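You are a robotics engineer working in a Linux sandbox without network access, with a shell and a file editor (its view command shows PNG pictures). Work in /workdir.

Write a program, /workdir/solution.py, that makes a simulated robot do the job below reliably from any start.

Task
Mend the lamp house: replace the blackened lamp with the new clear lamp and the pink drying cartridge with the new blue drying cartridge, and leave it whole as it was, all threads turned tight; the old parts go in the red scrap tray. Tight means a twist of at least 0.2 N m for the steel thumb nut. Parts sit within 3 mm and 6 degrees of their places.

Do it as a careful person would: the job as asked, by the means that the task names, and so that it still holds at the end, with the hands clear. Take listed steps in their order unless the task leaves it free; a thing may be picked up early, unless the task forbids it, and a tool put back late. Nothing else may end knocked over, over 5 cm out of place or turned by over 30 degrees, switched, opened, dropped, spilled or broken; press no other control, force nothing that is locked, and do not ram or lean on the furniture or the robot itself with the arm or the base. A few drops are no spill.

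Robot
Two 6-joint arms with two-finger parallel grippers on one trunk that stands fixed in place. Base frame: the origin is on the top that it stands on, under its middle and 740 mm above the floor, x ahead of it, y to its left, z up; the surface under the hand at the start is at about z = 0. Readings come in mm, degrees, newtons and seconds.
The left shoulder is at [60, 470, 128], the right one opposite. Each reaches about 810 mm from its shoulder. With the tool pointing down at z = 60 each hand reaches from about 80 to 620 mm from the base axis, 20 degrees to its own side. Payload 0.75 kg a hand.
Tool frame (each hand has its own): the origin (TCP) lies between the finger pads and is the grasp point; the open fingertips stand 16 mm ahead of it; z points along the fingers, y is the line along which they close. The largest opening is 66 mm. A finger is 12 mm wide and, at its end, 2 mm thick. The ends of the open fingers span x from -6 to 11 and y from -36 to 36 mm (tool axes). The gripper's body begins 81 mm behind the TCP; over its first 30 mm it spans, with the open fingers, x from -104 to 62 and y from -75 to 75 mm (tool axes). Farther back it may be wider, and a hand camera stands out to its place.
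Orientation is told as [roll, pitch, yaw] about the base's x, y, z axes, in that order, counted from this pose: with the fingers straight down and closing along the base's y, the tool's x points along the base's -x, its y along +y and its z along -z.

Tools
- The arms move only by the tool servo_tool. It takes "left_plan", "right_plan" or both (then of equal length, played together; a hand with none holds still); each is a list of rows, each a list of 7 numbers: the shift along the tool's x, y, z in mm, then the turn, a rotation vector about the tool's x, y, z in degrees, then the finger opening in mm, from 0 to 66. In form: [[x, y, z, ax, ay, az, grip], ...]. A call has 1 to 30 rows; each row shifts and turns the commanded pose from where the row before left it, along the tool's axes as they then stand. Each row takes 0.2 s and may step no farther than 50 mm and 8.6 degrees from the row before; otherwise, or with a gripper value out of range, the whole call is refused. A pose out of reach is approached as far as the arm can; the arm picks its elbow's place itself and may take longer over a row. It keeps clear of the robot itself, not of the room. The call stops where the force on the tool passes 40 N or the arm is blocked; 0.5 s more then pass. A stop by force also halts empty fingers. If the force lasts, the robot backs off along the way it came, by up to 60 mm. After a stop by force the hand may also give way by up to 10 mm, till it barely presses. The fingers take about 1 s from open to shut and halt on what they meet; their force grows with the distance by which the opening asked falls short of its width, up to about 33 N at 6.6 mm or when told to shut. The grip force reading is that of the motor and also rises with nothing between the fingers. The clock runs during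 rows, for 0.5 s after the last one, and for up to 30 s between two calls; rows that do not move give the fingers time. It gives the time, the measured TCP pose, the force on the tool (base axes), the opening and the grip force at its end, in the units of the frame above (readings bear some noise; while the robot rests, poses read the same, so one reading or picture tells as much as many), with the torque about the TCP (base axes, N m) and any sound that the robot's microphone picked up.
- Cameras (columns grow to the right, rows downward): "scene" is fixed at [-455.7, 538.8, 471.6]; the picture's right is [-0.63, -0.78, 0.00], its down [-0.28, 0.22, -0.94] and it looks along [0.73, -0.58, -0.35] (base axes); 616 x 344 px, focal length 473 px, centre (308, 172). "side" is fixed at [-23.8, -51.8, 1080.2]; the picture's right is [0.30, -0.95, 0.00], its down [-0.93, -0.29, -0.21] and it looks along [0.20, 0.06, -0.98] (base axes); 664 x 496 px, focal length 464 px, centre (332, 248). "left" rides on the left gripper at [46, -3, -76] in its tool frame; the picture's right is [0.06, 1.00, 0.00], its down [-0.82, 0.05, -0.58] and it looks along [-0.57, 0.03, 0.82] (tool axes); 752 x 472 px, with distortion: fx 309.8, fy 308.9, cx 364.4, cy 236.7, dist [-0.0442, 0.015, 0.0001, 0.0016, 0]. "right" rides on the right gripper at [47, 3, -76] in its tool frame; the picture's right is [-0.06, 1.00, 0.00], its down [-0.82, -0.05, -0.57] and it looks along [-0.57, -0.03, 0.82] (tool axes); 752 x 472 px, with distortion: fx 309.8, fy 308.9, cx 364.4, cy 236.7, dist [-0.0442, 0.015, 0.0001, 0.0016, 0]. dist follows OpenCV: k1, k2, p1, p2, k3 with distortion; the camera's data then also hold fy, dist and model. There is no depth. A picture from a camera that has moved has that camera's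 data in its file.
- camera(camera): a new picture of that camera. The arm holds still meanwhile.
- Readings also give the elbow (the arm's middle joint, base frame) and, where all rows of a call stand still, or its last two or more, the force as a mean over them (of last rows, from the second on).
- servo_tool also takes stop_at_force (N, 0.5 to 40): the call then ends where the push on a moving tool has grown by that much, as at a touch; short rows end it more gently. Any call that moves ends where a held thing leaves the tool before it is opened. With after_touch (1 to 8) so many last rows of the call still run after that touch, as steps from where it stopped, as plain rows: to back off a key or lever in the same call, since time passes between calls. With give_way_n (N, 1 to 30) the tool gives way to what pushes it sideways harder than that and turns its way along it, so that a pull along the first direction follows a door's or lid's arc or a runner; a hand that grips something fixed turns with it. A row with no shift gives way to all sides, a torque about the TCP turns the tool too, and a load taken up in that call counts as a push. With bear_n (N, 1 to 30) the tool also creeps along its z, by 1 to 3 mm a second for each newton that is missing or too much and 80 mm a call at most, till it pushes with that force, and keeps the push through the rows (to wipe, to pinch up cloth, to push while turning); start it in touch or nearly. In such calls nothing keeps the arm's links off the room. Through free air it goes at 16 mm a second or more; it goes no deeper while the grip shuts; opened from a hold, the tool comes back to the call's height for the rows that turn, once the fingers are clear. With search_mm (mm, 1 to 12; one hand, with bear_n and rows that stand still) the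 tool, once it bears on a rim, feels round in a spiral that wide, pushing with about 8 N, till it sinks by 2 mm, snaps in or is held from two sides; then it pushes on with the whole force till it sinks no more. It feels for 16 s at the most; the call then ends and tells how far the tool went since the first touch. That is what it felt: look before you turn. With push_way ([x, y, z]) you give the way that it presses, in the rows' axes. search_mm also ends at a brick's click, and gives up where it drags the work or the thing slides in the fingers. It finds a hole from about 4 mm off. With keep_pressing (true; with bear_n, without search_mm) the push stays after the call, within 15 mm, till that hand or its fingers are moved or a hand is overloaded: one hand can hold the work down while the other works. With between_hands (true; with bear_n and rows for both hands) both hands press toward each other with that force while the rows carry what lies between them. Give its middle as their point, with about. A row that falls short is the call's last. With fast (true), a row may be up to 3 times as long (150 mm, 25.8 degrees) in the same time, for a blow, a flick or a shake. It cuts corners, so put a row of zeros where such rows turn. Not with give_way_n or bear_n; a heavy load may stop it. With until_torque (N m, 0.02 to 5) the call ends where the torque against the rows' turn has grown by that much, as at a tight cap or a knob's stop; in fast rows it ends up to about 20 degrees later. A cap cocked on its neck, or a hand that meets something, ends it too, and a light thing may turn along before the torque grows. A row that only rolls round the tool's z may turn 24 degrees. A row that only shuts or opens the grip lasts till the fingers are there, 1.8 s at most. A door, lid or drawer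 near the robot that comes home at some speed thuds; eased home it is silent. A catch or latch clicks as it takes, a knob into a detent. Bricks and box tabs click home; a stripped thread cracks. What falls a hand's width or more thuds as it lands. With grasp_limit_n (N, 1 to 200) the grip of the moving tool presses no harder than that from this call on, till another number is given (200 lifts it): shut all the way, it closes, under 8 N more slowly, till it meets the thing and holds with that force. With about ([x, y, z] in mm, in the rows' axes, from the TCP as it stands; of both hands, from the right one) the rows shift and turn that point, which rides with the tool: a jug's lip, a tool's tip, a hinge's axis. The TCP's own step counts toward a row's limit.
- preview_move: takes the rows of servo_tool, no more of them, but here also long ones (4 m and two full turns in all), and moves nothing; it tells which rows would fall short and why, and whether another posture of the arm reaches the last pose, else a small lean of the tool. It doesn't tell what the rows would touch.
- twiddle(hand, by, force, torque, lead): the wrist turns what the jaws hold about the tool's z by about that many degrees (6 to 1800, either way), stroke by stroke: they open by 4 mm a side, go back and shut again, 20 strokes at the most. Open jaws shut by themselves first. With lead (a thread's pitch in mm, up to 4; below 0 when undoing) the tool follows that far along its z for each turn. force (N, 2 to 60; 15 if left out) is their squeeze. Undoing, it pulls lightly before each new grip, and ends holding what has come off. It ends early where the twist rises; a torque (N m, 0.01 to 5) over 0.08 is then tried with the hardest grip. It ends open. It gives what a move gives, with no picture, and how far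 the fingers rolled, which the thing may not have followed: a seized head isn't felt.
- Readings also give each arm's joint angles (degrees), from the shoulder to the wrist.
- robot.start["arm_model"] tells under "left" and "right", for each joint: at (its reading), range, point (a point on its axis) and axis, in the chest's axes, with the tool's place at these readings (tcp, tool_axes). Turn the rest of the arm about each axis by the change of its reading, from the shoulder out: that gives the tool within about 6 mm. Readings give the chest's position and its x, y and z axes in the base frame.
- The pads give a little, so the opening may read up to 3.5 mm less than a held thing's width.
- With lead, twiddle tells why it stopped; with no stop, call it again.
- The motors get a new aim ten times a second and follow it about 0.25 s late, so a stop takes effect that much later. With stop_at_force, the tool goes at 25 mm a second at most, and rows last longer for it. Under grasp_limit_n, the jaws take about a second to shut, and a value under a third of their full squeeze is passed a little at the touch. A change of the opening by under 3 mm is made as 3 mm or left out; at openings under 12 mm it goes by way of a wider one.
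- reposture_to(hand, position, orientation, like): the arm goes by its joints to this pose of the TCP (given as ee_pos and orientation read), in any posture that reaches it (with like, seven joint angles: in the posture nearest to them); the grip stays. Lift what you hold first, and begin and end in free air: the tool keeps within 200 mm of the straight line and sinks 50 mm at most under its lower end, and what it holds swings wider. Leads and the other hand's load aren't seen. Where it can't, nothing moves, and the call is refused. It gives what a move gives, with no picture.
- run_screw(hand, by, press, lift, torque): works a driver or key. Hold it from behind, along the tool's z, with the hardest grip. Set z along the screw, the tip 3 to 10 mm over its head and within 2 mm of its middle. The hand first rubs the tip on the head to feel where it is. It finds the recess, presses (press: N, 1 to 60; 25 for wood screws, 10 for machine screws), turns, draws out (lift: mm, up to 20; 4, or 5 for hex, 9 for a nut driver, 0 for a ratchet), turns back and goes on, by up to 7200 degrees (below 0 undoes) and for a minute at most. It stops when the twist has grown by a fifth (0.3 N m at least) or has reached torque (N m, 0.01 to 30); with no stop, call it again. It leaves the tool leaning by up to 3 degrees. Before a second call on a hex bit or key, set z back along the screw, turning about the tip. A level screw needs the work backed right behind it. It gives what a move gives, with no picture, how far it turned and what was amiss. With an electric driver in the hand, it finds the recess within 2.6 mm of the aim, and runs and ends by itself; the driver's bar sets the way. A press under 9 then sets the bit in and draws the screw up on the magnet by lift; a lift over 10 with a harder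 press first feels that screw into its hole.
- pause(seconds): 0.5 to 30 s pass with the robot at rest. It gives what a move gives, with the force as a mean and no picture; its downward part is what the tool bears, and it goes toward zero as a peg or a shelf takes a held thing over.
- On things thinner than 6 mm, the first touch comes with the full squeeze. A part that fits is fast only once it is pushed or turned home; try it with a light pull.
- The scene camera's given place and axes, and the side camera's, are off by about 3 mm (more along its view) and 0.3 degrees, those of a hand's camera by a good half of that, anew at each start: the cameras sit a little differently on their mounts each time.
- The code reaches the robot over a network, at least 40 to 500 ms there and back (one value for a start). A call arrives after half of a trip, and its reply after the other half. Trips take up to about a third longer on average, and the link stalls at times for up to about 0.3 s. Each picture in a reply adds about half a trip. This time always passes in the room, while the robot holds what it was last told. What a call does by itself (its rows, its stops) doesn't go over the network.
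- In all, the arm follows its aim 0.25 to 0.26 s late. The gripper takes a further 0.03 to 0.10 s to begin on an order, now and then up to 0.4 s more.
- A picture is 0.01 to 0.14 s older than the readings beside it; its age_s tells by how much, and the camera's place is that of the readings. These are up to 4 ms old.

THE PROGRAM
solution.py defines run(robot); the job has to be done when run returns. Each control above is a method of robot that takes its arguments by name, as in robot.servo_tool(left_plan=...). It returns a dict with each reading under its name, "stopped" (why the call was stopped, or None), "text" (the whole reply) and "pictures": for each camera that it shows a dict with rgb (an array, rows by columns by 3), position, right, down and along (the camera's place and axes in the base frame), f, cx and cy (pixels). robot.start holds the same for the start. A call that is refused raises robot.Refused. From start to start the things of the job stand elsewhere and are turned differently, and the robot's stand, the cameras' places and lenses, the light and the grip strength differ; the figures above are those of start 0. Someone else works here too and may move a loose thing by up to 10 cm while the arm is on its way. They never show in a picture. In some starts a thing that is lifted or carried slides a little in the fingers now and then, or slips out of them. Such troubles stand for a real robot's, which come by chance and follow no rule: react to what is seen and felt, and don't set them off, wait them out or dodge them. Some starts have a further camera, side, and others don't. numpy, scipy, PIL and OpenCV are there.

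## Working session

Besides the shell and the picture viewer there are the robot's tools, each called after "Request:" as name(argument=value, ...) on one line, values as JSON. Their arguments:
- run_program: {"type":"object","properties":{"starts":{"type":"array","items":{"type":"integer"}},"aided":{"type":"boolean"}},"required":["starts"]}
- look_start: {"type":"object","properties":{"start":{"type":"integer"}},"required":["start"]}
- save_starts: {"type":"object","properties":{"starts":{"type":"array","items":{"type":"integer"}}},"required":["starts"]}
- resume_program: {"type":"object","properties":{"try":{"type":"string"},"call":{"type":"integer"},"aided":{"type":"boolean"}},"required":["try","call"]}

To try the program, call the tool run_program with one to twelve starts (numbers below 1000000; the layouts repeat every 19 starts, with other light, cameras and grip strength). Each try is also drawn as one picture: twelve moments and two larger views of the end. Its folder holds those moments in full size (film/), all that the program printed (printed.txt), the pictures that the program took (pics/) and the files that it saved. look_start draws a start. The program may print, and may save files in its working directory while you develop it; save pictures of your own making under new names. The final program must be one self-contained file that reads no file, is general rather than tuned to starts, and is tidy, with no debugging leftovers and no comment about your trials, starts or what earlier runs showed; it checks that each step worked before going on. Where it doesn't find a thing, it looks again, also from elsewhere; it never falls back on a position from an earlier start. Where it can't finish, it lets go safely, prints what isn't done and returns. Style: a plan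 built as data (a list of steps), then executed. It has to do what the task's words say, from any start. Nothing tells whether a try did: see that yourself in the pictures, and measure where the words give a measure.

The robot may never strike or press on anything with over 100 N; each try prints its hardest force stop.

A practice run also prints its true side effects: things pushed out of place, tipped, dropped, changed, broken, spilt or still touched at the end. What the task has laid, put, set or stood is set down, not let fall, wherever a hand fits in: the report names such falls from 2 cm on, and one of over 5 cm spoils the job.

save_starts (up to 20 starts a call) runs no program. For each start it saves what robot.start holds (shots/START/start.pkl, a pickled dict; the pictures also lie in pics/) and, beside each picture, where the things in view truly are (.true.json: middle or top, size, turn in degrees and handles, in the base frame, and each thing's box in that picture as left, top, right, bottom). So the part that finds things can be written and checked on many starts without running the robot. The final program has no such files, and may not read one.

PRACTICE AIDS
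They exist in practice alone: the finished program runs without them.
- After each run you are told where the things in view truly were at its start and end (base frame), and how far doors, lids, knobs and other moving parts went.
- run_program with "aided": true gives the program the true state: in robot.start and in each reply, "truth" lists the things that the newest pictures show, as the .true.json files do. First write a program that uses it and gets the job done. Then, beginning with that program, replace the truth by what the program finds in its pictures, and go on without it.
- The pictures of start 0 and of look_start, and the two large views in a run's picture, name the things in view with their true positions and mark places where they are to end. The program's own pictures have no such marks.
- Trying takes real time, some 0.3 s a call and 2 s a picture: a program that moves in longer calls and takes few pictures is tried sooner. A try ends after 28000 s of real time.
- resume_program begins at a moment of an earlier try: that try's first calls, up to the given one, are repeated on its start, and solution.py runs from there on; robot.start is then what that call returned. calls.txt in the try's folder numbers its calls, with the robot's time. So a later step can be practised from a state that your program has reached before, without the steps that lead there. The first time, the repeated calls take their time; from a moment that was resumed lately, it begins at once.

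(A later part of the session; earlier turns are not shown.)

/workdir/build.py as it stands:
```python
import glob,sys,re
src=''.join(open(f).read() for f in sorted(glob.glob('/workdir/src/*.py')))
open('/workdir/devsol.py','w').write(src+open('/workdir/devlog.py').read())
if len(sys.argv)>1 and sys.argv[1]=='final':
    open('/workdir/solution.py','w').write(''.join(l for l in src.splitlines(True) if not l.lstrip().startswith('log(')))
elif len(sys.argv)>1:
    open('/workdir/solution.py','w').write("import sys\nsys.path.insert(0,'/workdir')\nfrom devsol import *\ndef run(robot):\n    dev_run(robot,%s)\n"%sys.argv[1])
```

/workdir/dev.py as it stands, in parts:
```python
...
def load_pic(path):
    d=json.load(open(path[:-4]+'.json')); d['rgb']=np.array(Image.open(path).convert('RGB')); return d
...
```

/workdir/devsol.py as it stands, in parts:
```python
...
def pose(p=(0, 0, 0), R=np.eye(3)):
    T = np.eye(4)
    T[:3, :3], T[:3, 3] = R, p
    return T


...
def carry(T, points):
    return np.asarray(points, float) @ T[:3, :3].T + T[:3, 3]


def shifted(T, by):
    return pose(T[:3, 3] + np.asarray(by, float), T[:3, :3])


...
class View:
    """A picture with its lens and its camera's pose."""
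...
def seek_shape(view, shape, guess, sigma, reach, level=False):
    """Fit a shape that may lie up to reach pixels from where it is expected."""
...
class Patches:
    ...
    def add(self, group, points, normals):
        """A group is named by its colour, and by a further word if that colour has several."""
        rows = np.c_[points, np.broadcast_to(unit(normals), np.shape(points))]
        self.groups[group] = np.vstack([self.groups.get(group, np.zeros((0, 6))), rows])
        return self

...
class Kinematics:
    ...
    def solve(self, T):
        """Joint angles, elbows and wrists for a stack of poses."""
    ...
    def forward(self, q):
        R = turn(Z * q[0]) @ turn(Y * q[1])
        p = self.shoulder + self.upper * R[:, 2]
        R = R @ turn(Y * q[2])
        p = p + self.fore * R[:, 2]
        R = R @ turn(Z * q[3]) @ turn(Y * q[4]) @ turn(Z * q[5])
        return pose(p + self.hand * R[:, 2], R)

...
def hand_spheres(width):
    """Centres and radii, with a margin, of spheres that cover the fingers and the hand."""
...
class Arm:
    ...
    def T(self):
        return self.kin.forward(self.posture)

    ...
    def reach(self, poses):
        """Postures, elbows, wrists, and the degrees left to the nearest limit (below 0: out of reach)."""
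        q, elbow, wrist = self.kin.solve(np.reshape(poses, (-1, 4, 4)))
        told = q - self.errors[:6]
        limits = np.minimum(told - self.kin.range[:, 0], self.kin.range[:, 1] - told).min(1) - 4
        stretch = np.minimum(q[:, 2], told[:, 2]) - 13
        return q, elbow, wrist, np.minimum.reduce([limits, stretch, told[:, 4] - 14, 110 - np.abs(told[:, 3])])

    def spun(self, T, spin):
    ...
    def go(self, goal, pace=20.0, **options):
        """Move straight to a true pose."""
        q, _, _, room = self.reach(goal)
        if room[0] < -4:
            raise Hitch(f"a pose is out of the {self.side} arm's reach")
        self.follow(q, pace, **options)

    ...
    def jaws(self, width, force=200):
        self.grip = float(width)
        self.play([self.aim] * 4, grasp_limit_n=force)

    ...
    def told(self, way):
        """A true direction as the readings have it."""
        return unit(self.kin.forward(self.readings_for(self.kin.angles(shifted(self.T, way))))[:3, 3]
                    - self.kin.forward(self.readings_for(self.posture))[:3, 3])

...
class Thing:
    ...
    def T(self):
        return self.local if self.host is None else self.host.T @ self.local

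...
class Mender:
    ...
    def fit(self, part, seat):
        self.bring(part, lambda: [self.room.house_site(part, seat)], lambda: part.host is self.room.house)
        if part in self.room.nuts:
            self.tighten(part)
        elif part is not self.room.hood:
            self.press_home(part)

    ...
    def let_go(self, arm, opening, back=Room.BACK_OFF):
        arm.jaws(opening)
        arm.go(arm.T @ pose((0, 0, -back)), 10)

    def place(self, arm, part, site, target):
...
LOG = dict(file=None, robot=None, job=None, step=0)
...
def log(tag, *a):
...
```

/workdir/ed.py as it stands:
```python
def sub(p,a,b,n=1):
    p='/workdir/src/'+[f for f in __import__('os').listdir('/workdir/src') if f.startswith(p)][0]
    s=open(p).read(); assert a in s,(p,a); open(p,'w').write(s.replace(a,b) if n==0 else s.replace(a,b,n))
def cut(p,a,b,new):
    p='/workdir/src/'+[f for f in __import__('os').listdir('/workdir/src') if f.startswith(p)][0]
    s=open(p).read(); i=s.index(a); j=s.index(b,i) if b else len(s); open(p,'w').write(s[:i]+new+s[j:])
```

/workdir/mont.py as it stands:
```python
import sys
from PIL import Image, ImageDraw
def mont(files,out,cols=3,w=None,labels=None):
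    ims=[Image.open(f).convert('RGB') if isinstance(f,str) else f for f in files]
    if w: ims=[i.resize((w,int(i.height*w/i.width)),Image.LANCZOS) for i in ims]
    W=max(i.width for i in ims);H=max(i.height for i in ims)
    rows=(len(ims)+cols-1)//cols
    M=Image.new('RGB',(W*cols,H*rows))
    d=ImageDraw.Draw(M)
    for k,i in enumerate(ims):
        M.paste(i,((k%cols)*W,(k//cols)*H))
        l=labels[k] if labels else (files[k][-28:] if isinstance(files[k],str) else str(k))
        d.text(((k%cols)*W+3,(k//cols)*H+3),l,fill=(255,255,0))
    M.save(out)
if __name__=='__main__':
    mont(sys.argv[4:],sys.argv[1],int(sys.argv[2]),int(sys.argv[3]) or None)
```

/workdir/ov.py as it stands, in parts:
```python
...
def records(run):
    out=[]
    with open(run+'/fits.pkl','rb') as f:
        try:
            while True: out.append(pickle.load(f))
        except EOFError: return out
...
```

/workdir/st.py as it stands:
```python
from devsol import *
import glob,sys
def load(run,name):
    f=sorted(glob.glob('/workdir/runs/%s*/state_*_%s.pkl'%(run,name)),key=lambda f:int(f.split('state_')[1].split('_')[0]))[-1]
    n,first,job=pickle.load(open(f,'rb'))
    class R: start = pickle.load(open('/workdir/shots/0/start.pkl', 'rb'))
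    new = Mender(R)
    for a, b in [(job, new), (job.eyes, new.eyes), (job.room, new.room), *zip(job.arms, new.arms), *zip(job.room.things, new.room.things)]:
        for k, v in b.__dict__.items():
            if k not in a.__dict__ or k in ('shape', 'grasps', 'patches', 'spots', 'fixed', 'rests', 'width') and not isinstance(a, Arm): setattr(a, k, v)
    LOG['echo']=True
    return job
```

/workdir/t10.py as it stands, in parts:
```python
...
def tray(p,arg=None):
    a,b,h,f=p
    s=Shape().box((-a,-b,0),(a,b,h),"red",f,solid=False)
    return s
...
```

```bash
cd /workdir; awk '/STEP 9/,/STEP 10/' runs/062_start116/log.txt | sed 's/  */ /g' | cut -c1-200; for s in 109 113 126; do echo == $s; grep "refit tray\|set down\|plan \|short" runs/062_start$s/log.txt | awk '/plan blackened/,/plan hood.*H /' | sed 's/  */ /g' | cut -c1-150; done
```

```text
[246|280] STEP 9 put the blackened lamp in the tray cpu 80 wall 765
[247|281] plan blackened lamp left g46 c0.7->[ -1. -245. 18.]T 9.23
[250|284] refit lamp house fit 0.76/327 [ 1.3 0.8 -0.3] [ 0.4 -0.6 0.1] @[134.5 193.7 -0.3]
[250|284] refit blue cartridge fit 0.00/0 [0. 0. 0.] [0. 0. 0.] @[133.6 38.2 9.9] T:err[ 2.6 0.6 -0.1] tilt 90.0/90
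[250|284] refit hood fit 0.96/137 [1. 0.1 0. ] [ 0. -0.2 0. ] @[ 0.1 239. 0. ] T:err[2. 0.1 0. ] tilt 0.2/0
[250|284] refit thumb nut fit 0.92/141 [0.5 0.6 0.2] [ 0.1 0. -0. ] @[179.5 330.5 0.2] T:err[ 2.5 1.5 -0.3] tilt 0.1/0
[250|284] refit thumb nut fit 0.86/132 [-0. 0.3 -0.2] [-0. 0.1 0. ] @[120.6 330.4 -0.2] T:err[ 2.6 1.4 -0.7] tilt 0.1/0
[250|284] approach 14.43 14.42
[253|284] short 11.51 [2. 0.8 3. ]
[254|284] short 11.42 [1.2 0.2 3.2]
[255|284] short 11.33 [2.2 1.3 2.5]
[256|284] short 11.32 [0.5 1.1 3. ]
[257|291] refit lamp house fit 0.72/295 [-1.4 -0. 1.6] [0.3 0.3 0.1] @[134.7 195.1 1.6]
[258|291] short 33.04 [1.3 0.6 2.6]
[258|291] HITCH the left arm was stopped: it is blocked
[260|294] plan blackened lamp left g55 c1.0->[ -1. -227. 18.]T 9.66
[262|294] short 10.51 [1.5 1.6 3. ]
[263|297] refit lamp house fit 0.66/273 [0.9 0.3 1.2] [0.4 0.1 0.1] @[134.9 194.2 1.2]
[263|297] refit hood fit 0.88/120 [-0. 0.7 -0.1] [ 0.3 -0.2 -0.2] @[ 0.7 239. -0.1] T:err[ 2.5 0.1 -0.1] tilt 0.3/0
[263|297] refit thumb nut fit 0.89/133 [0.1 0.5 0.2] [ 0.1 0.1 -0. ] @[180. 330.6 0.2] T:err[ 3. 1.6 -0.3] tilt 0.2/0
[263|297] refit thumb nut fit 0.86/131 [ 0.2 0.4 -0.2] [0.1 0.1 0. ] @[121.1 330.4 -0.2] T:err[ 3.1 1.3 -0.7] tilt 0.2/0
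[263|297] approach 10.40 14.41
[264|297] short 10.43 [0.8 0.7 3.3]
[265|297] short 10.27 [0.4 0.4 3.2]
[266|297] short 10.14 [-0.1 0. 2.1]
[267|297] short 10.03 [0.8 0.9 2.7]
[268|297] short 28.86 [0.9 0.4 2.8]
[268|297] HITCH the left arm was stopped: it is blocked
[270|304] plan blackened lamp left g55 c0.3->[ -1. -245. 18.]T 11.81
[270|304] route left 319 [28.7 14.1 19.6 22. ]
[274|308] refit lamp house fit 0.74/268 [-0.1 -0.1 1.5] [0.3 0.4 0. ] @[134.8 194.3 1.5]
[274|308] refit hood fit 0.74/78 [-0.4 -0.6 0.4] [ 0.2 -0.1 0.7] @[ 0.2 239.4 0.4] T:err[2. 0.5 0.4] tilt 0.2/0
[274|308] refit thumb nut fit 0.00/0 [0. 0. 0.] [0. 0. 0.] @[180. 330.6 0. ] T:err[ 3. 1.6 -0.5] tilt 0.0/0
[274|308] refit thumb nut fit 0.00/0 [0. 0. 0.] [0. 0. 0.] @[121.1 330.3 0. ] T:err[ 3.1 1.3 -0.5] tilt 0.0/0
[274|308] approach 11.30 14.41
[278|312] refit lamp house fit 0.64/207 [-0.1 -0.1 1.5] [ 0.3 -0. -0. ] @[134.7 194.4 1.5]
[280|314] refit lamp house fit 0.68/206 [-0.3 0.1 1.6] [0.3 0.2 0. ] @[134.8 194.6 1.6]
[280|314] miss [-0.3 -0. 0.7]
[281|314] grip blackened lamp 26.40
[282|314] ! heard: pop 
[282|314] work 5 9.72 p[137.6 214. 78.4] w26.4 F[-0.9 4.3 -6.2] M[0.29, 0.1, 0.17] 
[283|314] work 5 -0.07 p[140.3 211.5 88.1] w26.4 F[-1.6 0.4 -4.9] M[-0.05, -0.07, 0.0] 
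[286|321] in hand blackened lamp fit 0.92/182 [ 1.6 0. -0.6] [ 0. -0.4 -0. ] @[137.2 213. 121.1] T:err[2. 1.2 1.1] tilt 0.7/0
[288|321] short 11.34 [-1.4 16.9 -1. ]
[290|325] in hand blackened lamp fit 0.73/143 [-0.2 -0. 0.1] [ 0. 0.6 -0. ] @[ 1.4 -245.6 66.2] T:err[ 3.4 0.7 -1.5] tilt 89.3/91
[290|325] refit tray fit 0.92/94 [ 0.1 0.5 -1. ] [-0. 0.2 -0. ] @[ 33.1 -238.9 -1. ]
[295|325] work 1.50 9.97 p[ 20.4 -209. 29.7] w26.4 F[ 0. -8.4 1. ] M[0.12, -0.06, 0.05] 
[296|325] work 1.50 3.80 p[ 19.9 -209.8 23.1] w26.4 F[ 0. -4. 2.8] M[0.16, 0.01, 0.0] 
[297|325] work 1.50 0.54 p[ 19.7 -209.9 19.9] w26.4 F[ 0. -0.6 1.3] M[0.17, -0.01, -0.03] 
[297|325] set down blackened lamp 0.60 p[ 19.7 -209.9 19.9] w26.4 F[ 0. -0.6 1.3] M[0.17, -0.01, -0.03] 
[301|337] refit blackened lamp fit 0.85/194 [-1.5 0.5 6. ] [ 1.9 -0.2 0. ] @[ 2.8 -240.3 17. ] T:err[ 2.9 0.4 -1.1] tilt 90.2/92
[301|337] STEP 10 fit the clear lamp cpu 97 wall 870
== 109
[253|286] plan blackened lamp left g55 c1.0->[ -9. -230. 18.]T 8.76
[275|309] refit tray fit 0.95/78 [ 2.5 0. -1.7] [-0.2 0.3 -0. ] @[ 25.4 -244.7 -1.7]
[279|309] set down blackened lamp 0.02 p[ 9.6 -203.2 24.2] w26.4 F[-0.6 -6.7 5.4] M[0.05, 0.06, 0.04] 
[282|309] short 7.83 [ 0.3 -15.3 -1.9]
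[286|318] short 7.98 [ 3.8 -0.2 2.8]
[290|324] plan clear lamp left g46 c0.7->[ 64. 199. 31.]H 5.05
[293|324] short 15.08 [-0.4 5. 1.3]
[341|377] plan pink cartridge left g38 c0.9->[96. 30. 10.] 15.17
[369|402] set down pink cartridge 1.08 p[132.9 29.2 20.3] w18.4 F[-0.4 1.6 4.2] M[0.13, -0.12, 0.01] 
[374|411] plan pink cartridge right g55 c0.3->[ 25. -305. 12.]T 2.84
[377|411] short 12.11 [-3.3 -8.8 -0.2]
[392|429] refit tray fit 0.87/53 [-13.1 0.4 -0.6] [ 0. 0. -0.1] @[ 25.9 -231.7 -0.6]
[397|429] set down pink cartridge -0.20 p[ 25.6 -253.4 19.1] w18.4 F[-0.5 2.1 6.6] M[0.03, -0.04, -0.02] 
[406|444] plan blue cartridge left g90 c0.6->[129. -72. 10.] 13.95
[409|444] short 13.55 [-3.2 13.5 -1.9]
[413|449] short 8.23 [ 0.7 -3.1 2.8]
[414|449] short 9.50 [ 0.9 -0.8 -0.6]
[424|460] short 9.84 [-0.4 -0.7 -3.9]
[429|466] short 8.55 [ 0.8 -0.9 2.4]
[433|466] set down blue cartridge 0.42 p[158.3 -57.2 17.8] w18.4 F[ 1. -8.1 6.9] M[0.05, 0.18, -0.01] 
[436|466] short 8.78 [ 0.1 -0.3 -4.2]
[438|477] plan blue cartridge left g38 c0.9->[101. 186. 30.]H 6.17
[492|532] plan hood left g0 c0.0->[ 81. 193. 31.]H 0.32
== 113
[250|283] plan blackened lamp left g55 c1.0->[ -6. -229. 18.]T 9.01
[272|304] short 7.47 [ 0. 13.1 -1.5]
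[274|308] refit tray fit 0.95/72 [-1.7 0.3 -1.6] [ 0.1 0.1 -0.1] @[ 28.4 -238.6 -1.6]
[278|308] set down blackened lamp 0.45 p[ 10.6 -194.4 25.5] w26.5 F[0.1 0.6 2.8] M[0.09, -0.02, 0.01] 
[281|308] short 8.55 [ -0.4 -14.7 -2. ]
[285|317] short 8.95 [ 4.7 -0.4 3.4]
[289|323] plan clear lamp right g90 c0.6->[166. -54. 14.] 12.33
[290|323] short 7.51 [0.5 0.8 2. ]
[311|341] set down clear lamp 0.17 p[185. -21.4 19.9] w26.3 F[-0.5 0.7 2.2] M[-0.08, 0.07, 0.0] 
[316|351] plan clear lamp left g38 c0.9->[123. 212. 32.]H 4.16
[319|351] short 11.36 [ 0.4 -0.9 3. ]
[322|356] short 7.74 [-1.4 3.5 -2.4]
[368|405] plan pink cartridge right g66 c0.6->[ 29. -299. 12.]T 9.72
[372|405] short 11.61 [-5.5 -8.7 -0.3]
[381|417] short 7.60 [ -5.4 -12.8 2.2]
[392|421] short 10.31 [-0.7 0.7 -4.6]
[396|434] refit tray fit 0.93/106 [-5.8 2.6 -0.3] [-0. -0.4 -0.3] @[ 30.9 -232.8 -0.3]
[401|434] set down pink cartridge 0.51 p[ 31. -256.8 21.9] w18.5 F[-0.5 0.8 3.1] M[-0.11, -0.03, 0.02] 
[410|448] plan blue cartridge right g90 c4.0->[ 99. -72. 10.] 22.06
[413|451] refit tray fit 0.84/64 [ 2.1 -0.5 0.1] [0. 0. 0.1] @[ 30.5 -234.8 0.1]
[430|463] set down blue cartridge -2.06 p[119.1 -59.6 18.9] w46.8 F[-1.1 -4.7 2. ] M[-0.11, 0.06, -0.03] 
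[435|474] plan blue cartridge left g38 c0.9->[150. 191. 30.]H 5.70
[497|538] plan hood left g0 c0.0->[136. 203. 31.]H 0.40
== 126
[264|299] plan blackened lamp left g55 c1.0->[ 74. -233. 18.]T 7.33
[283|319] refit tray fit 0.99/72 [-1.6 0. -0.9] [-0. 0. 0.] @[ 74.1 -242.2 -0.9]
[286|319] set down blackened lamp 0.75 p[ 74.6 -198.4 26.1] w26.5 F[-0.2 3.6 4.3] M[0.1, 0.09, 0.0] 
[289|319] short 7.41 [ 0.3 -13.6 -0.9]
[293|327] short 10.68 [3.9 0.4 2.7]
[297|333] plan clear lamp right g90 c0.6->[226. -54. 14.] 12.26
[324|356] set down clear lamp -0.24 p[243.6 -22.3 20.5] w26.1 F[-0.2 1.9 7.3] M[-0.28, 0.18, -0.04] 
[329|366] plan clear lamp left g46 c0.7->[167. 140. 32.]H 5.10
[331|366] short 8.90 [-1.4 1.4 2.3]
[388|427] plan pink cartridge left g38 c0.9->[ 291. -102. 10.] 16.23
[417|453] set down pink cartridge 0.87 p[260.7 -83.9 19.3] w18.3 F[-0.7 1.7 5. ] M[0.08, -0.09, 0.07] 
[422|462] plan pink cartridge right g55 c0.3->[ 74. -302. 13.]T 2.86
[425|462] short 7.21 [-2.9 -6.3 -0.4]
[440|480] refit tray fit 0.87/55 [8.1 0.2 0.3] [ 0. 0.1 -0.7] @[ 73.9 -234. 0.3]
[445|480] set down pink cartridge -0.06 p[ 72.4 -255.5 19.3] w18.3 F[-1.1 1.5 4.7] M[-0.09, 0.02, -0.06] 
[454|495] plan blue cartridge right g90 c0.6->[129. -72. 10.] 13.23
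[457|498] refit tray fit 0.85/72 [-2.7 0.6 -0.8] [-0.3 0.2 0.5] @[ 73.2 -236.7 -0.8]
[478|513] set down blue cartridge 1.17 p[158.5 -55.2 19.5] w18.3 F[-0.9 -2.4 8.1] M[-0.1, 0.18, -0.09] 
[483|525] plan blue cartridge left g38 c0.9->[157. 104. 29.]H 6.02
[486|525] short 7.89 [-1.5 -0.4 1.9]
[488|530] refit tray fit 0.99/129 [-5. 4.7 0.6] [ 0.2 -0.1 -0.9] @[ 68.5 -241.7 0.6]
[489|530] short 9.49 [ 5.8 -7.6 -2.4]
[490|530] short 7.80 [ 2.3 -2.3 -4.3]
[499|539] short 7.66 [ 0.9 -0.6 -3.9]
[533|576] plan hood left g0 c0.0->[163. 124. 30.]H 3.34
```

```bash
cd /workdir; cat > t23.py <<'E'
from st import *
import dev
for r in sys.argv[1:]:
    run='runs/'+r; job=load(r,'step9'); room=job.room; LOG['echo']=False; out=[]
    for f in sorted(glob.glob(run+'/pics/*scene.png')):
        k=int(os.path.basename(f)[:3])
        if k<250: continue
        v=View(dev.load_pic(f)); fit=seek_shape(v,room.tray.shape,room.tray.T,(9,9,.1,.05,.05,3),12,True)
        out.append('%d:%s/%d'%(k,fit.T[:2,3].round(1),fit.count))
    print(r,' '.join(out))
E
python3 t23.py 062_start109 062_start113 062_start126 062_start134; awk '/STEP 9/,/STEP 10/' runs/062_start109/log.txt | sed 's/  */ /g' | cut -c1-200 | tail -n 14
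```

```text
062_start109 255:[  43.7 -260.3]/225 286:[  43.7 -260. ]/229 318:[  43.3 -250.3]/216 324:[  43.6 -250.2]/233 377:[  43.7 -250.1]/232 411:[  43.5 -250.1]/232 440:[  43.1 -250.7]/218 444:[  43.6 -250.3]/231 477:[  43.5 -250.3]/230 532:[  43.6 -250.4]/229 565:[  43.5 -250.4]/230 655:[  43.6 -250.4]/230
062_start113 253:[  35.3 -238.7]/218 283:[  35.4 -238.7]/219 317:[  37.  -231.9]/212 323:[  36.9 -231.9]/211 351:[  36.9 -231.9]/212 405:[  36.9 -231.9]/211 444:[  36.9 -231.7]/199 448:[  37.  -231.8]/212 474:[  37.  -231.9]/212 538:[  36.9 -231.9]/212 568:[  36.9 -231.9]/212 658:[  36.9 -231.9]/212
062_start126 270:[  86.3 -237.8]/211 299:[  86.3 -237.8]/211 327:[  85.7 -232. ]/215 333:[  85.7 -232. ]/214 366:[  85.7 -232. ]/215 427:[  85.6 -232. ]/214 462:[  85.7 -232. ]/217 491:[  87.1 -232.1]/191 495:[  87.  -232.3]/213 525:[  87.  -232.3]/213 576:[  86.9 -232.3]/213 611:[  86.9 -232.3]/213 698:[  86.9 -232.3]/213
062_start134 257:[  87.3 -233.3]/158 288:[  87.2 -233.4]/113 317:[  82.5 -227.8]/139 323:[  82.2 -240.7]/0 365:[  85.4 -227.4]/156 398:[  85.4 -227.6]/156 425:[  86.9 -228.6]/18 429:[  87.7 -229.3]/16 459:[  84.2 -229. ]/16 514:[  87.6 -228.3]/120 545:[  87.6 -228.2]/137 639:[  82.5 -227.6]/127
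[265|296] work 5 11.83 p[ 58.6 200.7 68.7] w26.4 F[-2.1 1.5 -6.1] M[0.02, 0.13, -0.05] 
[266|296] work 5 8.30 p[ 58.6 200.7 72.3] w26.4 F[-0.7 2.7 -6.4] M[0.01, 0.13, -0.07] 
[267|296] work 5 3.19 p[ 58.5 198.9 77.3] w26.4 F[ 0.6 0.7 -4.5] M[-0.06, 0.17, 0.07] 
[268|296] work 5 -2.79 p[ 58.6 198.5 83.3] w26.4 F[ 0.7 1. -4.3] M[-0.08, 0.08, -0.09] 
[271|304] in hand blackened lamp fit 0.86/144 [-0.1 0. -0.1] [-0.1 -0.6 -0. ] @[ 63.6 200.3 118. ] T:err[-3. -2.3 -1. ] tilt 1.4/1
[275|309] in hand blackened lamp fit 0.84/142 [ 0.2 -0.1 -0.5] [-0.1 -0.9 0. ] @[ -5.9 -234. 69.9] T:err[-4.8 -3.8 -1.7] tilt 91.2/90
[275|309] refit tray fit 0.95/78 [ 2.5 0. -1.7] [-0.2 0.3 -0. ] @[ 25.4 -244.7 -1.7]
[277|309] work 1.50 11.47 p[ 10. -201.9 35.9] w26.4 F[-0.6 -2.2 2.1] M[0.09, 0.01, -0.03] 
[278|309] work 1.50 1.89 p[ 9.9 -201.2 26.3] w26.4 F[-0.3 -1.8 2.7] M[0.14, -0.04, 0.04] 
[279|309] work 1.50 0.17 p[ 9.6 -203.2 24.2] w26.4 F[-0.6 -6.7 5.4] M[0.05, 0.06, 0.04] 
[279|309] set down blackened lamp 0.02 p[ 9.6 -203.2 24.2] w26.4 F[-0.6 -6.7 5.4] M[0.05, 0.06, 0.04] 
[282|309] short 7.83 [ 0.3 -15.3 -1.9]
[283|317] refit blackened lamp fit 0.64/136 [-1.2 7.3 9.6] [ 1.7 -0.5 -0. ] @[ 2.9 -229.3 17.3] T:err[-5.7 -1.6 -1.9] tilt 90.5/92
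[283|317] STEP 10 fit the clear lamp cpu 85 wall 831
```

```bash
cd /workdir; cat > solution.py <<'E'
def run(robot):
    print(robot.start['text'])
    for c in ('scene','side','left'): robot.camera(camera=c)
E
sed -n 277,284p runs/062_start109/calls.txt
```

```text
277 625.1 s servo_tool
278 626.9 s servo_tool
279 628.4 s servo_tool
280 630.0 s servo_tool
281 631.7 s servo_tool
282 634.5 s servo_tool
283 634.7 s camera
284 635.3 s camera
```

Request:
resume_program(try="runs/062_start109", call=281)

```text
start 109: the program ran to its end; ended at 633 s after 3 calls; force stops 0; side effects: lamp scrap is still touched; picture: runs/063_start109/film.png
truly, at the start (base frame, mm): lamp house base middle [81.0, 188.0, 52.0], turned -19.0 degrees; lamp hood middle [82.0, 193.0, 75.0], turned -19.0 degrees; blue drying cartridge middle [172.0, -78.0, 10.0], turned 97.0 degrees; clear lamp middle [234.0, -24.0, 14.0], turned 80.0 degrees; steel thumb nut middle [37.0, 209.0, 104.0], turned -19.0 degrees; steel thumb nut middle [128.0, 177.0, 104.0], turned -19.0 degrees; lamp scrap top [30.0, -240.0, 4.0], turned -90.0 degrees; spares holder middle [180.0, -240.0, 10.0], turned -90.0 degrees; leaflet middle [431.0, 13.0, 133.0], turned -84.0 degrees; leaflet middle [389.0, -890.0, 133.0], turned -90.0 degrees
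truly, at the end (base frame, mm): lamp house base middle [82.0, 191.0, 52.0], turned -18.0 degrees; lamp hood middle [212.0, 303.0, 45.0], turned 120.0 degrees; blue drying cartridge middle [172.0, -78.0, 10.0], turned 97.0 degrees; clear lamp middle [234.0, -24.0, 14.0], turned 80.0 degrees; steel thumb nut middle [-26.0, 124.0, 9.0], turned -123.0 degrees; steel thumb nut middle [-27.0, 272.0, 9.0], turned -36.0 degrees; blackened lamp middle [8.0, -205.0, 22.0], turned -34.0 degrees; pink drying cartridge middle [104.0, 190.0, 54.0], turned -18.0 degrees; lamp scrap top [30.0, -240.0, 4.0], turned -90.0 degrees; red scrap tray middle [30.0, -240.0, 15.0], turned -90.0 degrees; spares holder middle [180.0, -240.0, 10.0], turned -90.0 degrees
time_s: 631.7
left_ee_pos: [11.7, -201.8, 15.3]
left_orientation: [2.5, -31.6, -122.0]
left_force: [1.3, -2.5, 4.4]
left_mean force: [0.82, -2.36, 3.32]
left_ft_torque: [0.09, -0.08, -0.03]
left_gripper_width: 37.2
left_gripper_force: 0.0
left_joint angles: [90.0, 57.0, 0.0, 43.8, 17.8, 51.9, -38.9]
left_elbow: [60.0, 186.0, 240.9]
right_ee_pos: [277.7, -466.3, 308.5]
right_orientation: [1.5, -1.1, 2.7]
right_force: [1.1, -0.1, -0.2]
right_mean force: [0.0, -0.23, 0.03]
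right_ft_torque: [-0.02, 0.01, 0.01]
right_gripper_width: 66.0
right_gripper_force: 0.0
right_joint angles: [-0.4, -25.2, 0.0, 99.1, 1.6, 105.2, -2.7]
right_elbow: [-13.9, -469.0, 424.9]
left joints allow a turn about the tool's z of: [130.0, -210.0]
chest position: [-0.0, 0.1, 127.9]
chest axes: [[1.0, 0.0, 0.0], [0.0, 1.0, 0.0], [0.0, 0.0, 1.0]]
```

```bash
cd /workdir; python3 - <<'E'
from PIL import Image
import glob,numpy as np
from mont import mont
fs=sorted(glob.glob('runs/063_start109/pics/*.png'))[-3:]; print(fs)
ims=[]
for f in fs:
    im=Image.open(f).convert('RGB'); a=np.array(im); im=Image.fromarray(np.clip(a.astype(float)**0.7*5.5,0,255).astype(np.uint8))
    if 'left' not in f:
        r=(a[...,0]>1.8*a[...,1].astype(float))&(a[...,0]>70); ys,xs=np.nonzero(r); cx,cy=np.median(xs),np.median(ys)
        im=im.crop((cx-90,cy-75,cx+90,cy+55)).resize((720,520),Image.BICUBIC)
    ims.append(im)
mont(ims,'v/b.png',3)
E
```

```text
['runs/063_start109/pics/320_scene.png', 'runs/063_start109/pics/321_side.png', 'runs/063_start109/pics/322_left.png']
```

View /workdir/v/b.png

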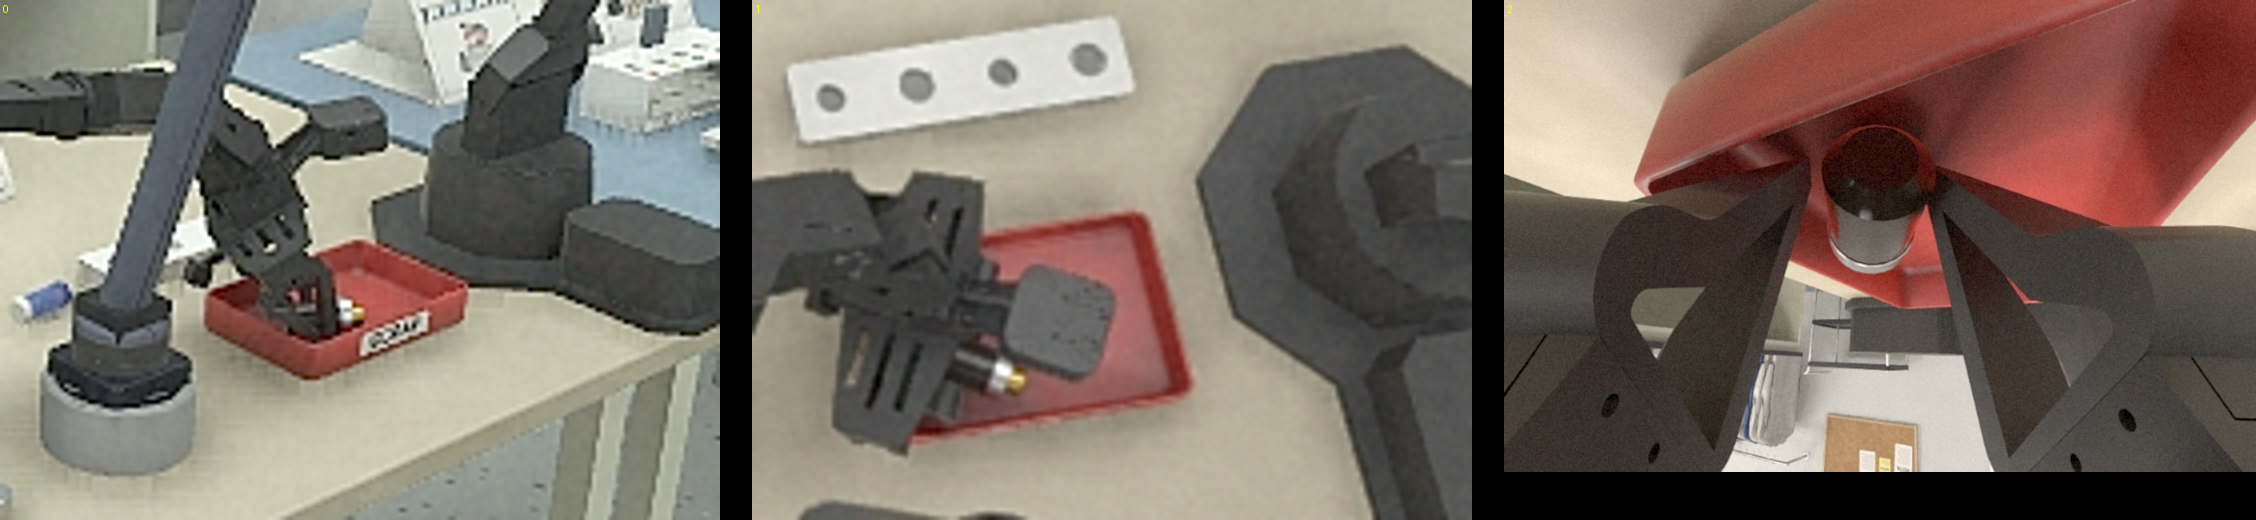

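```bash
cd /workdir; python3 - <<'E'
from ed import *
sub('g',"""        arm.jaws(opening)
        arm.go(arm.T @ pose((0, 0, -back)), 10)
""","""        \"\"\"Open the fingers and draw them back; a small lift comes first, so that their tips do not drag.\"\"\"
        arm.jaws(opening)
        clear = shifted(arm.T, 3 * Z)
        arm.go(clear, 5, free=False)
        arm.go(clear @ pose((0, 0, -back)), 10)
""")
E
python3 build.py; cat > solution.py <<'E'
def run(robot):
    print(robot.start['text'][:420])
    for c in ('scene','side'): robot.camera(camera=c)
    print(robot.preview_move(left_plan=[[0,0,10,0,0,0,37]]*4)['text'])
E
```

```text
(no output)
```

Request:
resume_program(try="runs/062_start116", call=258)

```text
start 116: the program ran to its end; ended at 569 s after 3 calls; force stops 0; side effects: none; picture: runs/064_start116/film.png
truly, at the start (base frame, mm): lamp house base middle [127.0, 194.0, 52.0], turned -101.0 degrees; lamp hood middle [131.0, 193.0, 75.0], turned -101.0 degrees; blue drying cartridge middle [107.0, 38.0, 10.0], turned -1.0 degrees; clear lamp middle [90.0, -118.0, 14.0], turned -124.0 degrees; steel thumb nut middle [140.0, 240.0, 104.0], turned -101.0 degrees; steel thumb nut middle [123.0, 146.0, 104.0], turned -101.0 degrees; lamp scrap top [30.0, -240.0, 4.0], turned -90.0 degrees; spares holder middle [180.0, -240.0, 10.0], turned -90.0 degrees; leaflet middle [378.0, -68.0, 133.0], turned -88.0 degrees; leaflet middle [389.0, -890.0, 133.0], turned -90.0 degrees
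truly, at the end (base frame, mm): lamp house base middle [127.0, 196.0, 52.0], turned -100.0 degrees; lamp hood middle [-2.0, 239.0, 45.0], turned -90.0 degrees; blue drying cartridge middle [107.0, 38.0, 10.0], turned -1.0 degrees; clear lamp middle [90.0, -118.0, 14.0], turned -124.0 degrees; steel thumb nut middle [118.0, 329.0, 9.0], turned -160.0 degrees; steel thumb nut middle [177.0, 329.0, 9.0], turned 156.0 degrees; blackened lamp middle [134.0, 211.0, 59.0], turned -100.0 degrees; pink drying cartridge middle [128.0, 174.0, 54.0], turned -100.0 degrees; lamp scrap top [30.0, -240.0, 4.0], turned -90.0 degrees; spares holder middle [180.0, -240.0, 10.0], turned -90.0 degrees; leaflet middle [378.0, -68.0, 133.0], turned -88.0 degrees; red scrap tray middle [30.0, -240.0, 15.0], turned -90.0 degrees
time_s: 568.5
left_ee_pos: [142.0, 242.5, 92.4]
left_orientation: [2.8, 47.5, 84.0]
left_force: [2.0, 0.4, 2.6]
left_ft_torque: [0.05, 0.07, -0.05]
left_gripper_width: 37.0
left_gripper_force: 0.1
left_joint angles: [37.6, -29.6, 0.0, 159.2, 65.4, 45.9, 74.0]
left_elbow: [-16.0, 529.0, 417.9]
left hand out of reach, approached as far as the arm can: row 1 (row 1: the arm would meet the robot's body; short by 6.0 mm a
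left hand would fall short: row 1, 2, 3, 4 (row 1: the arm would meet the robot's body; short by 10.0 mm and 0.0 degrees; another posture of the arm reaches the last pose)
```

```bash
cd /workdir; cat > t24.py <<'E'
from ov import *
from st import load
rows=[]
for run in sorted(glob.glob('runs/055_*')+glob.glob('runs/056_*')+glob.glob('runs/060_*')+glob.glob('runs/062_*')):
    job=pickle.load(open(sorted(glob.glob(run+'/state_*step0.pkl'))[0],'rb'))[2]; kin={a.side:a.kin for a in job.arms}
    txt=open(run+'/log.txt').read(); seen=set()
    for rec in records(run):
        if rec['pic'] in seen: continue
        seen.add(rec['pic']); side=glob.glob('%s/pics/%s_*.png'%(run,rec['pic']))[0].split('_')[-1][:-4]
        if side not in kin: continue
        q,e,w=kin[side].solve(rec['arms'][side][0][None]); q=q[0]
        if q[2]>143: rows.append((q[2],run[5:],rec['pic'],side,q.round().tolist(),(w[0]-kin[side].shoulder).round().tolist(),re.findall(r'\|%s\] (short \S+|HITCH)'%rec['pic'],txt)))
print(kin['left'].range.round().tolist(),kin['left'].upper,kin['left'].fore,kin['left'].hand)
for r in sorted(rows,reverse=True)[:45]: print(*r[1:])
print(len(rows))
E
python3 t24.py; grep -c "blocked" runs/05[569]*/printed.txt runs/06[02]*/printed.txt | grep -v ":0"
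```

```text
[[-175.0, 175.0], [-93.0, 81.0], [-9.0, 167.0], [-175.0, 175.0], [-105.0, 126.0], [-175.0, 175.0]] 305.8657389963224 300.0255044912875 199.74078201672185
062_start116 312 left [-35.0, -13.0, 151.0, -82.0, 48.0, 125.0] [107.0, -75.0, 74.0] []
062_start116 314 left [-41.0, -6.0, 151.0, -93.0, 44.0, 133.0] [105.0, -93.0, 59.0] []
062_start116 308 left [-20.0, -22.0, 151.0, -67.0, 62.0, 118.0] [113.0, -40.0, 97.0] []
062_start116 297 left [-16.0, -22.0, 150.0, -66.0, 65.0, -61.0] [118.0, -34.0, 101.0] ['short 10.43', 'short 10.27', 'short 10.14', 'short 10.03', 'short 28.86', 'HITCH']
062_start113 296 left [-114.0, -1.0, 148.0, 83.0, 49.0, 40.0] [-63.0, -143.0, 53.0] []
062_start113 290 left [-121.0, -6.0, 148.0, 74.0, 54.0, 46.0] [-78.0, -130.0, 67.0] []
062_start116 291 left [-38.0, -18.0, 148.0, -65.0, 46.0, -74.0] [107.0, -82.0, 100.0] ['short 33.04', 'HITCH']
060_start99 327 right [135.0, -14.0, 148.0, -56.0, 51.0, 115.0] [-100.0, 101.0, 88.0] []
060_start108 341 right [51.0, -16.0, 147.0, 51.0, 49.0, -109.0] [87.0, 109.0, 97.0] []
062_start113 286 left [-134.0, -12.0, 147.0, 63.0, 65.0, 50.0] [-103.0, -105.0, 87.0] []
056_start73 333 right [131.0, -17.0, 147.0, -50.0, 51.0, 111.0] [-94.0, 106.0, 99.0] []
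062_start116 284 left [-30.0, -25.0, 146.0, -57.0, 56.0, -79.0] [110.0, -62.0, 122.0] ['short 11.51', 'short 11.42', 'short 11.33', 'short 11.32']
055_start45 409 right [137.0, -23.0, 146.0, -63.0, 48.0, -77.0] [-97.0, 90.0, 117.0] []
060_start99 317 right [121.0, -11.0, 146.0, -64.0, 42.0, 109.0] [-80.0, 133.0, 91.0] []
055_start45 271 right [127.0, -12.0, 145.0, -74.0, 38.0, -71.0] [-94.0, 123.0, 91.0] []
060_start102 288 right [127.0, -12.0, 145.0, -74.0, 37.0, -71.0] [-94.0, 124.0, 92.0] []
062_start116 685 left [-67.0, -13.0, 145.0, -1.0, 48.0, 37.0] [60.0, -142.0, 95.0] []
060_start103 332 right [127.0, -17.0, 145.0, -49.0, 48.0, 101.0] [-89.0, 117.0, 106.0] []
055_start78 621 left [-67.0, -12.0, 145.0, -2.0, 48.0, 37.0] [60.0, -143.0, 94.0] []
060_start102 433 right [138.0, -22.0, 145.0, -63.0, 50.0, -78.0] [-102.0, 91.0, 120.0] []
056_start83 334 right [123.0, -5.0, 145.0, -82.0, 34.0, -63.0] [-91.0, 140.0, 77.0] []
056_start83 326 right [127.0, -11.0, 145.0, -72.0, 38.0, -73.0] [-95.0, 127.0, 94.0] []
055_start45 277 right [122.0, -6.0, 145.0, -82.0, 33.0, -65.0] [-89.0, 141.0, 78.0] []
055_start45 399 right [122.0, -9.0, 145.0, -79.0, 33.0, -68.0] [-87.0, 137.0, 89.0] []
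056_start70 338 right [55.0, -16.0, 145.0, 46.0, 48.0, -102.0] [86.0, 124.0, 107.0] []
060_start102 291 right [122.0, -6.0, 144.0, -81.0, 32.0, -66.0] [-89.0, 142.0, 79.0] []
056_start83 329 right [122.0, -5.0, 144.0, -81.0, 33.0, -65.0] [-90.0, 143.0, 79.0] []
060_start102 284 right [137.0, -21.0, 144.0, -61.0, 49.0, -81.0] [-103.0, 97.0, 123.0] []
060_start102 423 right [123.0, -9.0, 144.0, -78.0, 34.0, -70.0] [-90.0, 138.0, 89.0] []
055_start45 268 right [136.0, -21.0, 144.0, -61.0, 48.0, -80.0] [-102.0, 100.0, 122.0] []
056_start83 336 right [123.0, -6.0, 144.0, -79.0, 34.0, -66.0] [-92.0, 143.0, 81.0] []
056_start83 321 right [137.0, -21.0, 144.0, -61.0, 50.0, -80.0] [-105.0, 98.0, 122.0] []
055_start68 687 right [125.0, -9.0, 143.0, -3.0, 46.0, 1.0] [-96.0, 137.0, 93.0] []
060_start112 388 left [-115.0, 16.0, 143.0, 78.0, 55.0, -156.0] [-81.0, -173.0, 14.0] []
060_start112 385 left [-120.0, 11.0, 143.0, 70.0, 58.0, -151.0] [-96.0, -164.0, 29.0] []
35
runs/055_start76/printed.txt:1
runs/056_start85/printed.txt:8
runs/059_start88/printed.txt:1
runs/060_start108/printed.txt:1
runs/062_start116/printed.txt:2
```

```bash
cd /workdir; cat >> t24.py <<'E'
print()
sp=hand_spheres(37); sp=sp[sp[:,3]>10]; res=[]
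def seg(P,a,b):
    t=np.clip((P-a)@(b-a)/((b-a)@(b-a)),0,1); return np.linalg.norm(P-a-t[:,None]*(b-a),axis=1)
for _,run,pic,side,q,w,ev in rows:
    k=kin[side]; T=k.forward(np.array(q)); _,e,wr=k.solve(T[None]); P=carry(T,sp[:,:3])
    d=seg(P,k.shoulder,e[0])-sp[:,3]; i=np.argmin(d); d2=seg(P,k.shoulder*(1,1,0),k.shoulder)-sp[:,3]; j=np.argmin(d2)
    res.append((d[i],'%s %s %s upper %.0f %s base %.0f %s wrist %.0f %s'%(run,pic,q,d[i],sp[i,:3],d2[j],sp[j,:3],seg(wr,k.shoulder,e[0])[0],ev)))
for r in sorted(res)[:22]: print(r[1])
E
python3 t24.py | tail -n 22; grep -B3 "HITCH.*blocked" runs/060_start108/log.txt runs/055_start76/log.txt | cut -c1-170
```

```text
062_start116 685 [-67.0, -13.0, 145.0, -1.0, 48.0, 37.0] upper 87 [ 23. -63. -93.] base 87 [ 23. -63. -93.] wrist 172 []
055_start78 621 [-67.0, -12.0, 145.0, -2.0, 48.0, 37.0] upper 88 [ 23. -63. -93.] base 88 [ 23. -63. -93.] wrist 172 []
056_start73 333 [131.0, -17.0, 147.0, -50.0, 51.0, 111.0] upper 91 [ 23. -63. -93.] base 91 [ 23. -63. -93.] wrist 163 []
062_start116 297 [-16.0, -22.0, 150.0, -66.0, 65.0, -61.0] upper 92 [-23.  63. -93.] base 92 [ -84.    0. -122.] wrist 150 ['short 10.43', 'short 10.27', 'short 10.14', 'short 10.03', 'short 28.86', 'HITCH']
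062_start116 308 [-20.0, -22.0, 151.0, -67.0, 62.0, 118.0] upper 93 [ 23. -63. -93.] base 93 [ 23. -63. -93.] wrist 145 []
062_start116 284 [-30.0, -25.0, 146.0, -57.0, 56.0, -79.0] upper 94 [ -84.    0. -122.] base 94 [ -84.    0. -122.] wrist 168 ['short 11.51', 'short 11.42', 'short 11.33', 'short 11.32']
062_start113 286 [-134.0, -12.0, 147.0, 63.0, 65.0, 50.0] upper 94 [-23. -63. -93.] base 94 [-23. -63. -93.] wrist 163 []
060_start99 327 [135.0, -14.0, 148.0, -56.0, 51.0, 115.0] upper 95 [ 23. -63. -93.] base 95 [ 23. -63. -93.] wrist 159 []
060_start108 341 [51.0, -16.0, 147.0, 51.0, 49.0, -109.0] upper 96 [ 23.  63. -93.] base 96 [ 23.  63. -93.] wrist 163 []
055_start68 687 [125.0, -9.0, 143.0, -3.0, 46.0, 1.0] upper 97 [ 54.   0. -86.] base 95 [ 54.   0. -86.] wrist 181 []
062_start116 314 [-41.0, -6.0, 151.0, -93.0, 44.0, 133.0] upper 98 [   0.    0. -200.] base 105 [   0.    0. -200.] wrist 145 []
062_start116 312 [-35.0, -13.0, 151.0, -82.0, 48.0, 125.0] upper 98 [   0.    0. -200.] base 105 [   0.    0. -200.] wrist 145 []
062_start116 291 [-38.0, -18.0, 148.0, -65.0, 46.0, -74.0] upper 101 [ -84.    0. -122.] base 100 [ -84.    0. -122.] wrist 159 ['short 33.04', 'HITCH']
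056_start70 338 [55.0, -16.0, 145.0, 46.0, 48.0, -102.0] upper 101 [ 23.  63. -93.] base 101 [ 23.  63. -93.] wrist 172 []
055_start45 409 [137.0, -23.0, 146.0, -63.0, 48.0, -77.0] upper 105 [ -84.    0. -122.] base 105 [ -84.    0. -122.] wrist 168 []
060_start103 332 [127.0, -17.0, 145.0, -49.0, 48.0, 101.0] upper 106 [ 23. -63. -93.] base 106 [ 23. -63. -93.] wrist 172 []
060_start102 433 [138.0, -22.0, 145.0, -63.0, 50.0, -78.0] upper 107 [ -84.    0. -122.] base 107 [ -84.    0. -122.] wrist 172 []
060_start102 284 [137.0, -21.0, 144.0, -61.0, 49.0, -81.0] upper 109 [ -84.    0. -122.] base 109 [ -84.    0. -122.] wrist 176 []
056_start83 321 [137.0, -21.0, 144.0, -61.0, 50.0, -80.0] upper 109 [ -84.    0. -122.] base 109 [ -84.    0. -122.] wrist 176 []
055_start45 268 [136.0, -21.0, 144.0, -61.0, 48.0, -80.0] upper 111 [ -84.    0. -122.] base 111 [ -84.    0. -122.] wrist 176 []
062_start113 296 [-114.0, -1.0, 148.0, 83.0, 49.0, 40.0] upper 112 [   0.    0. -200.] base 120 [   0.    0. -200.] wrist 159 []
062_start113 290 [-121.0, -6.0, 148.0, 74.0, 54.0, 46.0] upper 112 [   0.    0. -200.] base 118 [-23. -63. -93.] wrist 159 []
runs/060_start108/log.txt-[469|509] short 9.94 [-0.6 -0.7 -3.5]
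runs/060_start108/log.txt-[470|509] !  stopped in row 29 (right hand): the arm was blocked
runs/060_start108/log.txt-[470|509] short 13.67 [ 5.3 -3.7 -1. ]
runs/060_start108/log.txt:[470|509] HITCH the right arm was stopped: stopped in row 29 (right hand): the arm was blocked; the commanded pose is now the measured one
--
runs/055_start76/log.txt-[348|386] refit lamp house fit 0.11/54 [  6.1 -15.1   0.6] [0.3 0.2 0.1] @[298.5  61.9   0.6]
runs/055_start76/log.txt-[350|388] plan pink cartridge right g46 c0.0->[  50. -205.   15.]T 8.34
runs/055_start76/log.txt-[353|388] short 24.92 [  4.2 -23.5   9.1]
runs/055_start76/log.txt:[353|388] HITCH the right arm was stopped: it is blocked
```

```bash
cd /workdir; python3 - <<'E'
from ed import *
sub('c',"""        stretch = np.minimum(q[:, 2], told[:, 2]) - 13
        return q, elbow, wrist, np.minimum.reduce([limits, stretch, told[:, 4] - 14, 110 - np.abs(told[:, 3])])
""","""        stretch, fold = np.minimum(q[:, 2], told[:, 2]) - 13, 154 - told[:, 2]
        return q, elbow, wrist, np.minimum.reduce([limits, stretch, fold, told[:, 4] - 14, 110 - np.abs(told[:, 3])])
""")
E
python3 build.py
A="062_start116 062_start126 062_start127 062_start134 062_start109 062_start110 060_start102 060_start99 055_start45"; B="062_start111 062_start113 062_start114 062_start117 062_start118 062_start119 056_start83 060_start103 060_start112 060_start106"
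timeout 560 python3 t16.py $A > v/o1.txt 2>&1 & timeout 560 python3 t16.py $B > v/o2.txt 2>&1; wait; cat v/o1.txt v/o2.txt
```

```text
L2 l46u<4,4 s19>T | r90L l38u<8,6 s23> | l38u<9,6 s13>L r55T | l90uL l38u<9,6 s13> | 21s
L12 l55u<15,11 s2>T | r90L l46u<15,11 s11> | l38u<9,6 s13>L r55T | r90L l38u<9,6 s13> | 23s
L13 r46u<4,4 s19>T | r90L r38u<8,6 s24> | r55<8,6 s1>T | r90*L r38u<9,6 s14> | 12s
L1 l46u<4,4 s19>T | l38u<13,11 s18> | l38u<9,6 s14>L r55T | r115*L l38u<9,6 s14> | 21s
L14 l55u<15,11 s1>T | l46u<4,4 s18> | l38u<9,6 s12>L r55T | l90L l38u<9,6 s12> | 20s
L15 r46u<4,4 s19>T | r90L r38u<8,6 s23> | r55<8,6 s2>T | r90L r38u<9,6 s13> | 15s
L7 r46u<13,11 s11>T | l55uL r46u<13,11 s11> | r66<0,4 s19>L l55T | r90L r66<0,4 s19> | 34s
L4 r46u<4,4 s20>T | r55u<2,2 s14> | r66<0,4 s18>T | r55u<0,3 s27> | 8s
L7 r46u<13,11 s13>T | l55uL r46u<13,11 s13> | r66<0,4 s18>L l55T | r90L r66<0,4 s18> | 33s
L16 r46u<4,4 s19>T | r55u<2,2 s14> | r46u<8,6 s6>T | r90L r38u<9,6 s14> | 11s
L18 l46u<4,4 s19>T | r90L l38u<8,6 s23> | r66<8,6 s2>T | r66uL l38u<9,6 s13> | 19s
L0 r46u<4,4 s19>T | r90*L l38u<8,6 s24> | r46u<8,6 s6>T | l46u<8,6 s6> | 15s
L3 r46u<4,4 s19>T | r66u<4,4 s7> | r55<8,6 s3>T | r90uL r38u<9,6 s14> | 20s
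L4 r46u<4,4 s19>T | r55u<2,2 s14> | r66<0,4 s19>T | r66<0,4 s19> | 7s
L5 r46u<4,4 s19>T | r90L l38u<14,11 s18> | r66<0,4 s19>T | r90uL r66<0,4 s19> | 20s
L7 r46u<11,11 s11>T | l46u<1,1 s19> | r66<0,4 s20>L l55T | r90L r66<0,4 s20> | 24s
L8 r46u<4,4 s19>T | l90L l38u<14,11 s18> | r55<8,6 s3>T | l38u<9,6 s13> | 15s
L17 l55<8,3 s4>T | l90L l38u<14,11 s18> | r55<-1,2 s22!>T | r55<-1,2 s22!> | 23s
L11 r55u<7,3 s7>L l90T | l90L r46u<7,3 s13> | r55u<0,3 s26>L l90T | l90L r55u<0,3 s26> | 22s
```

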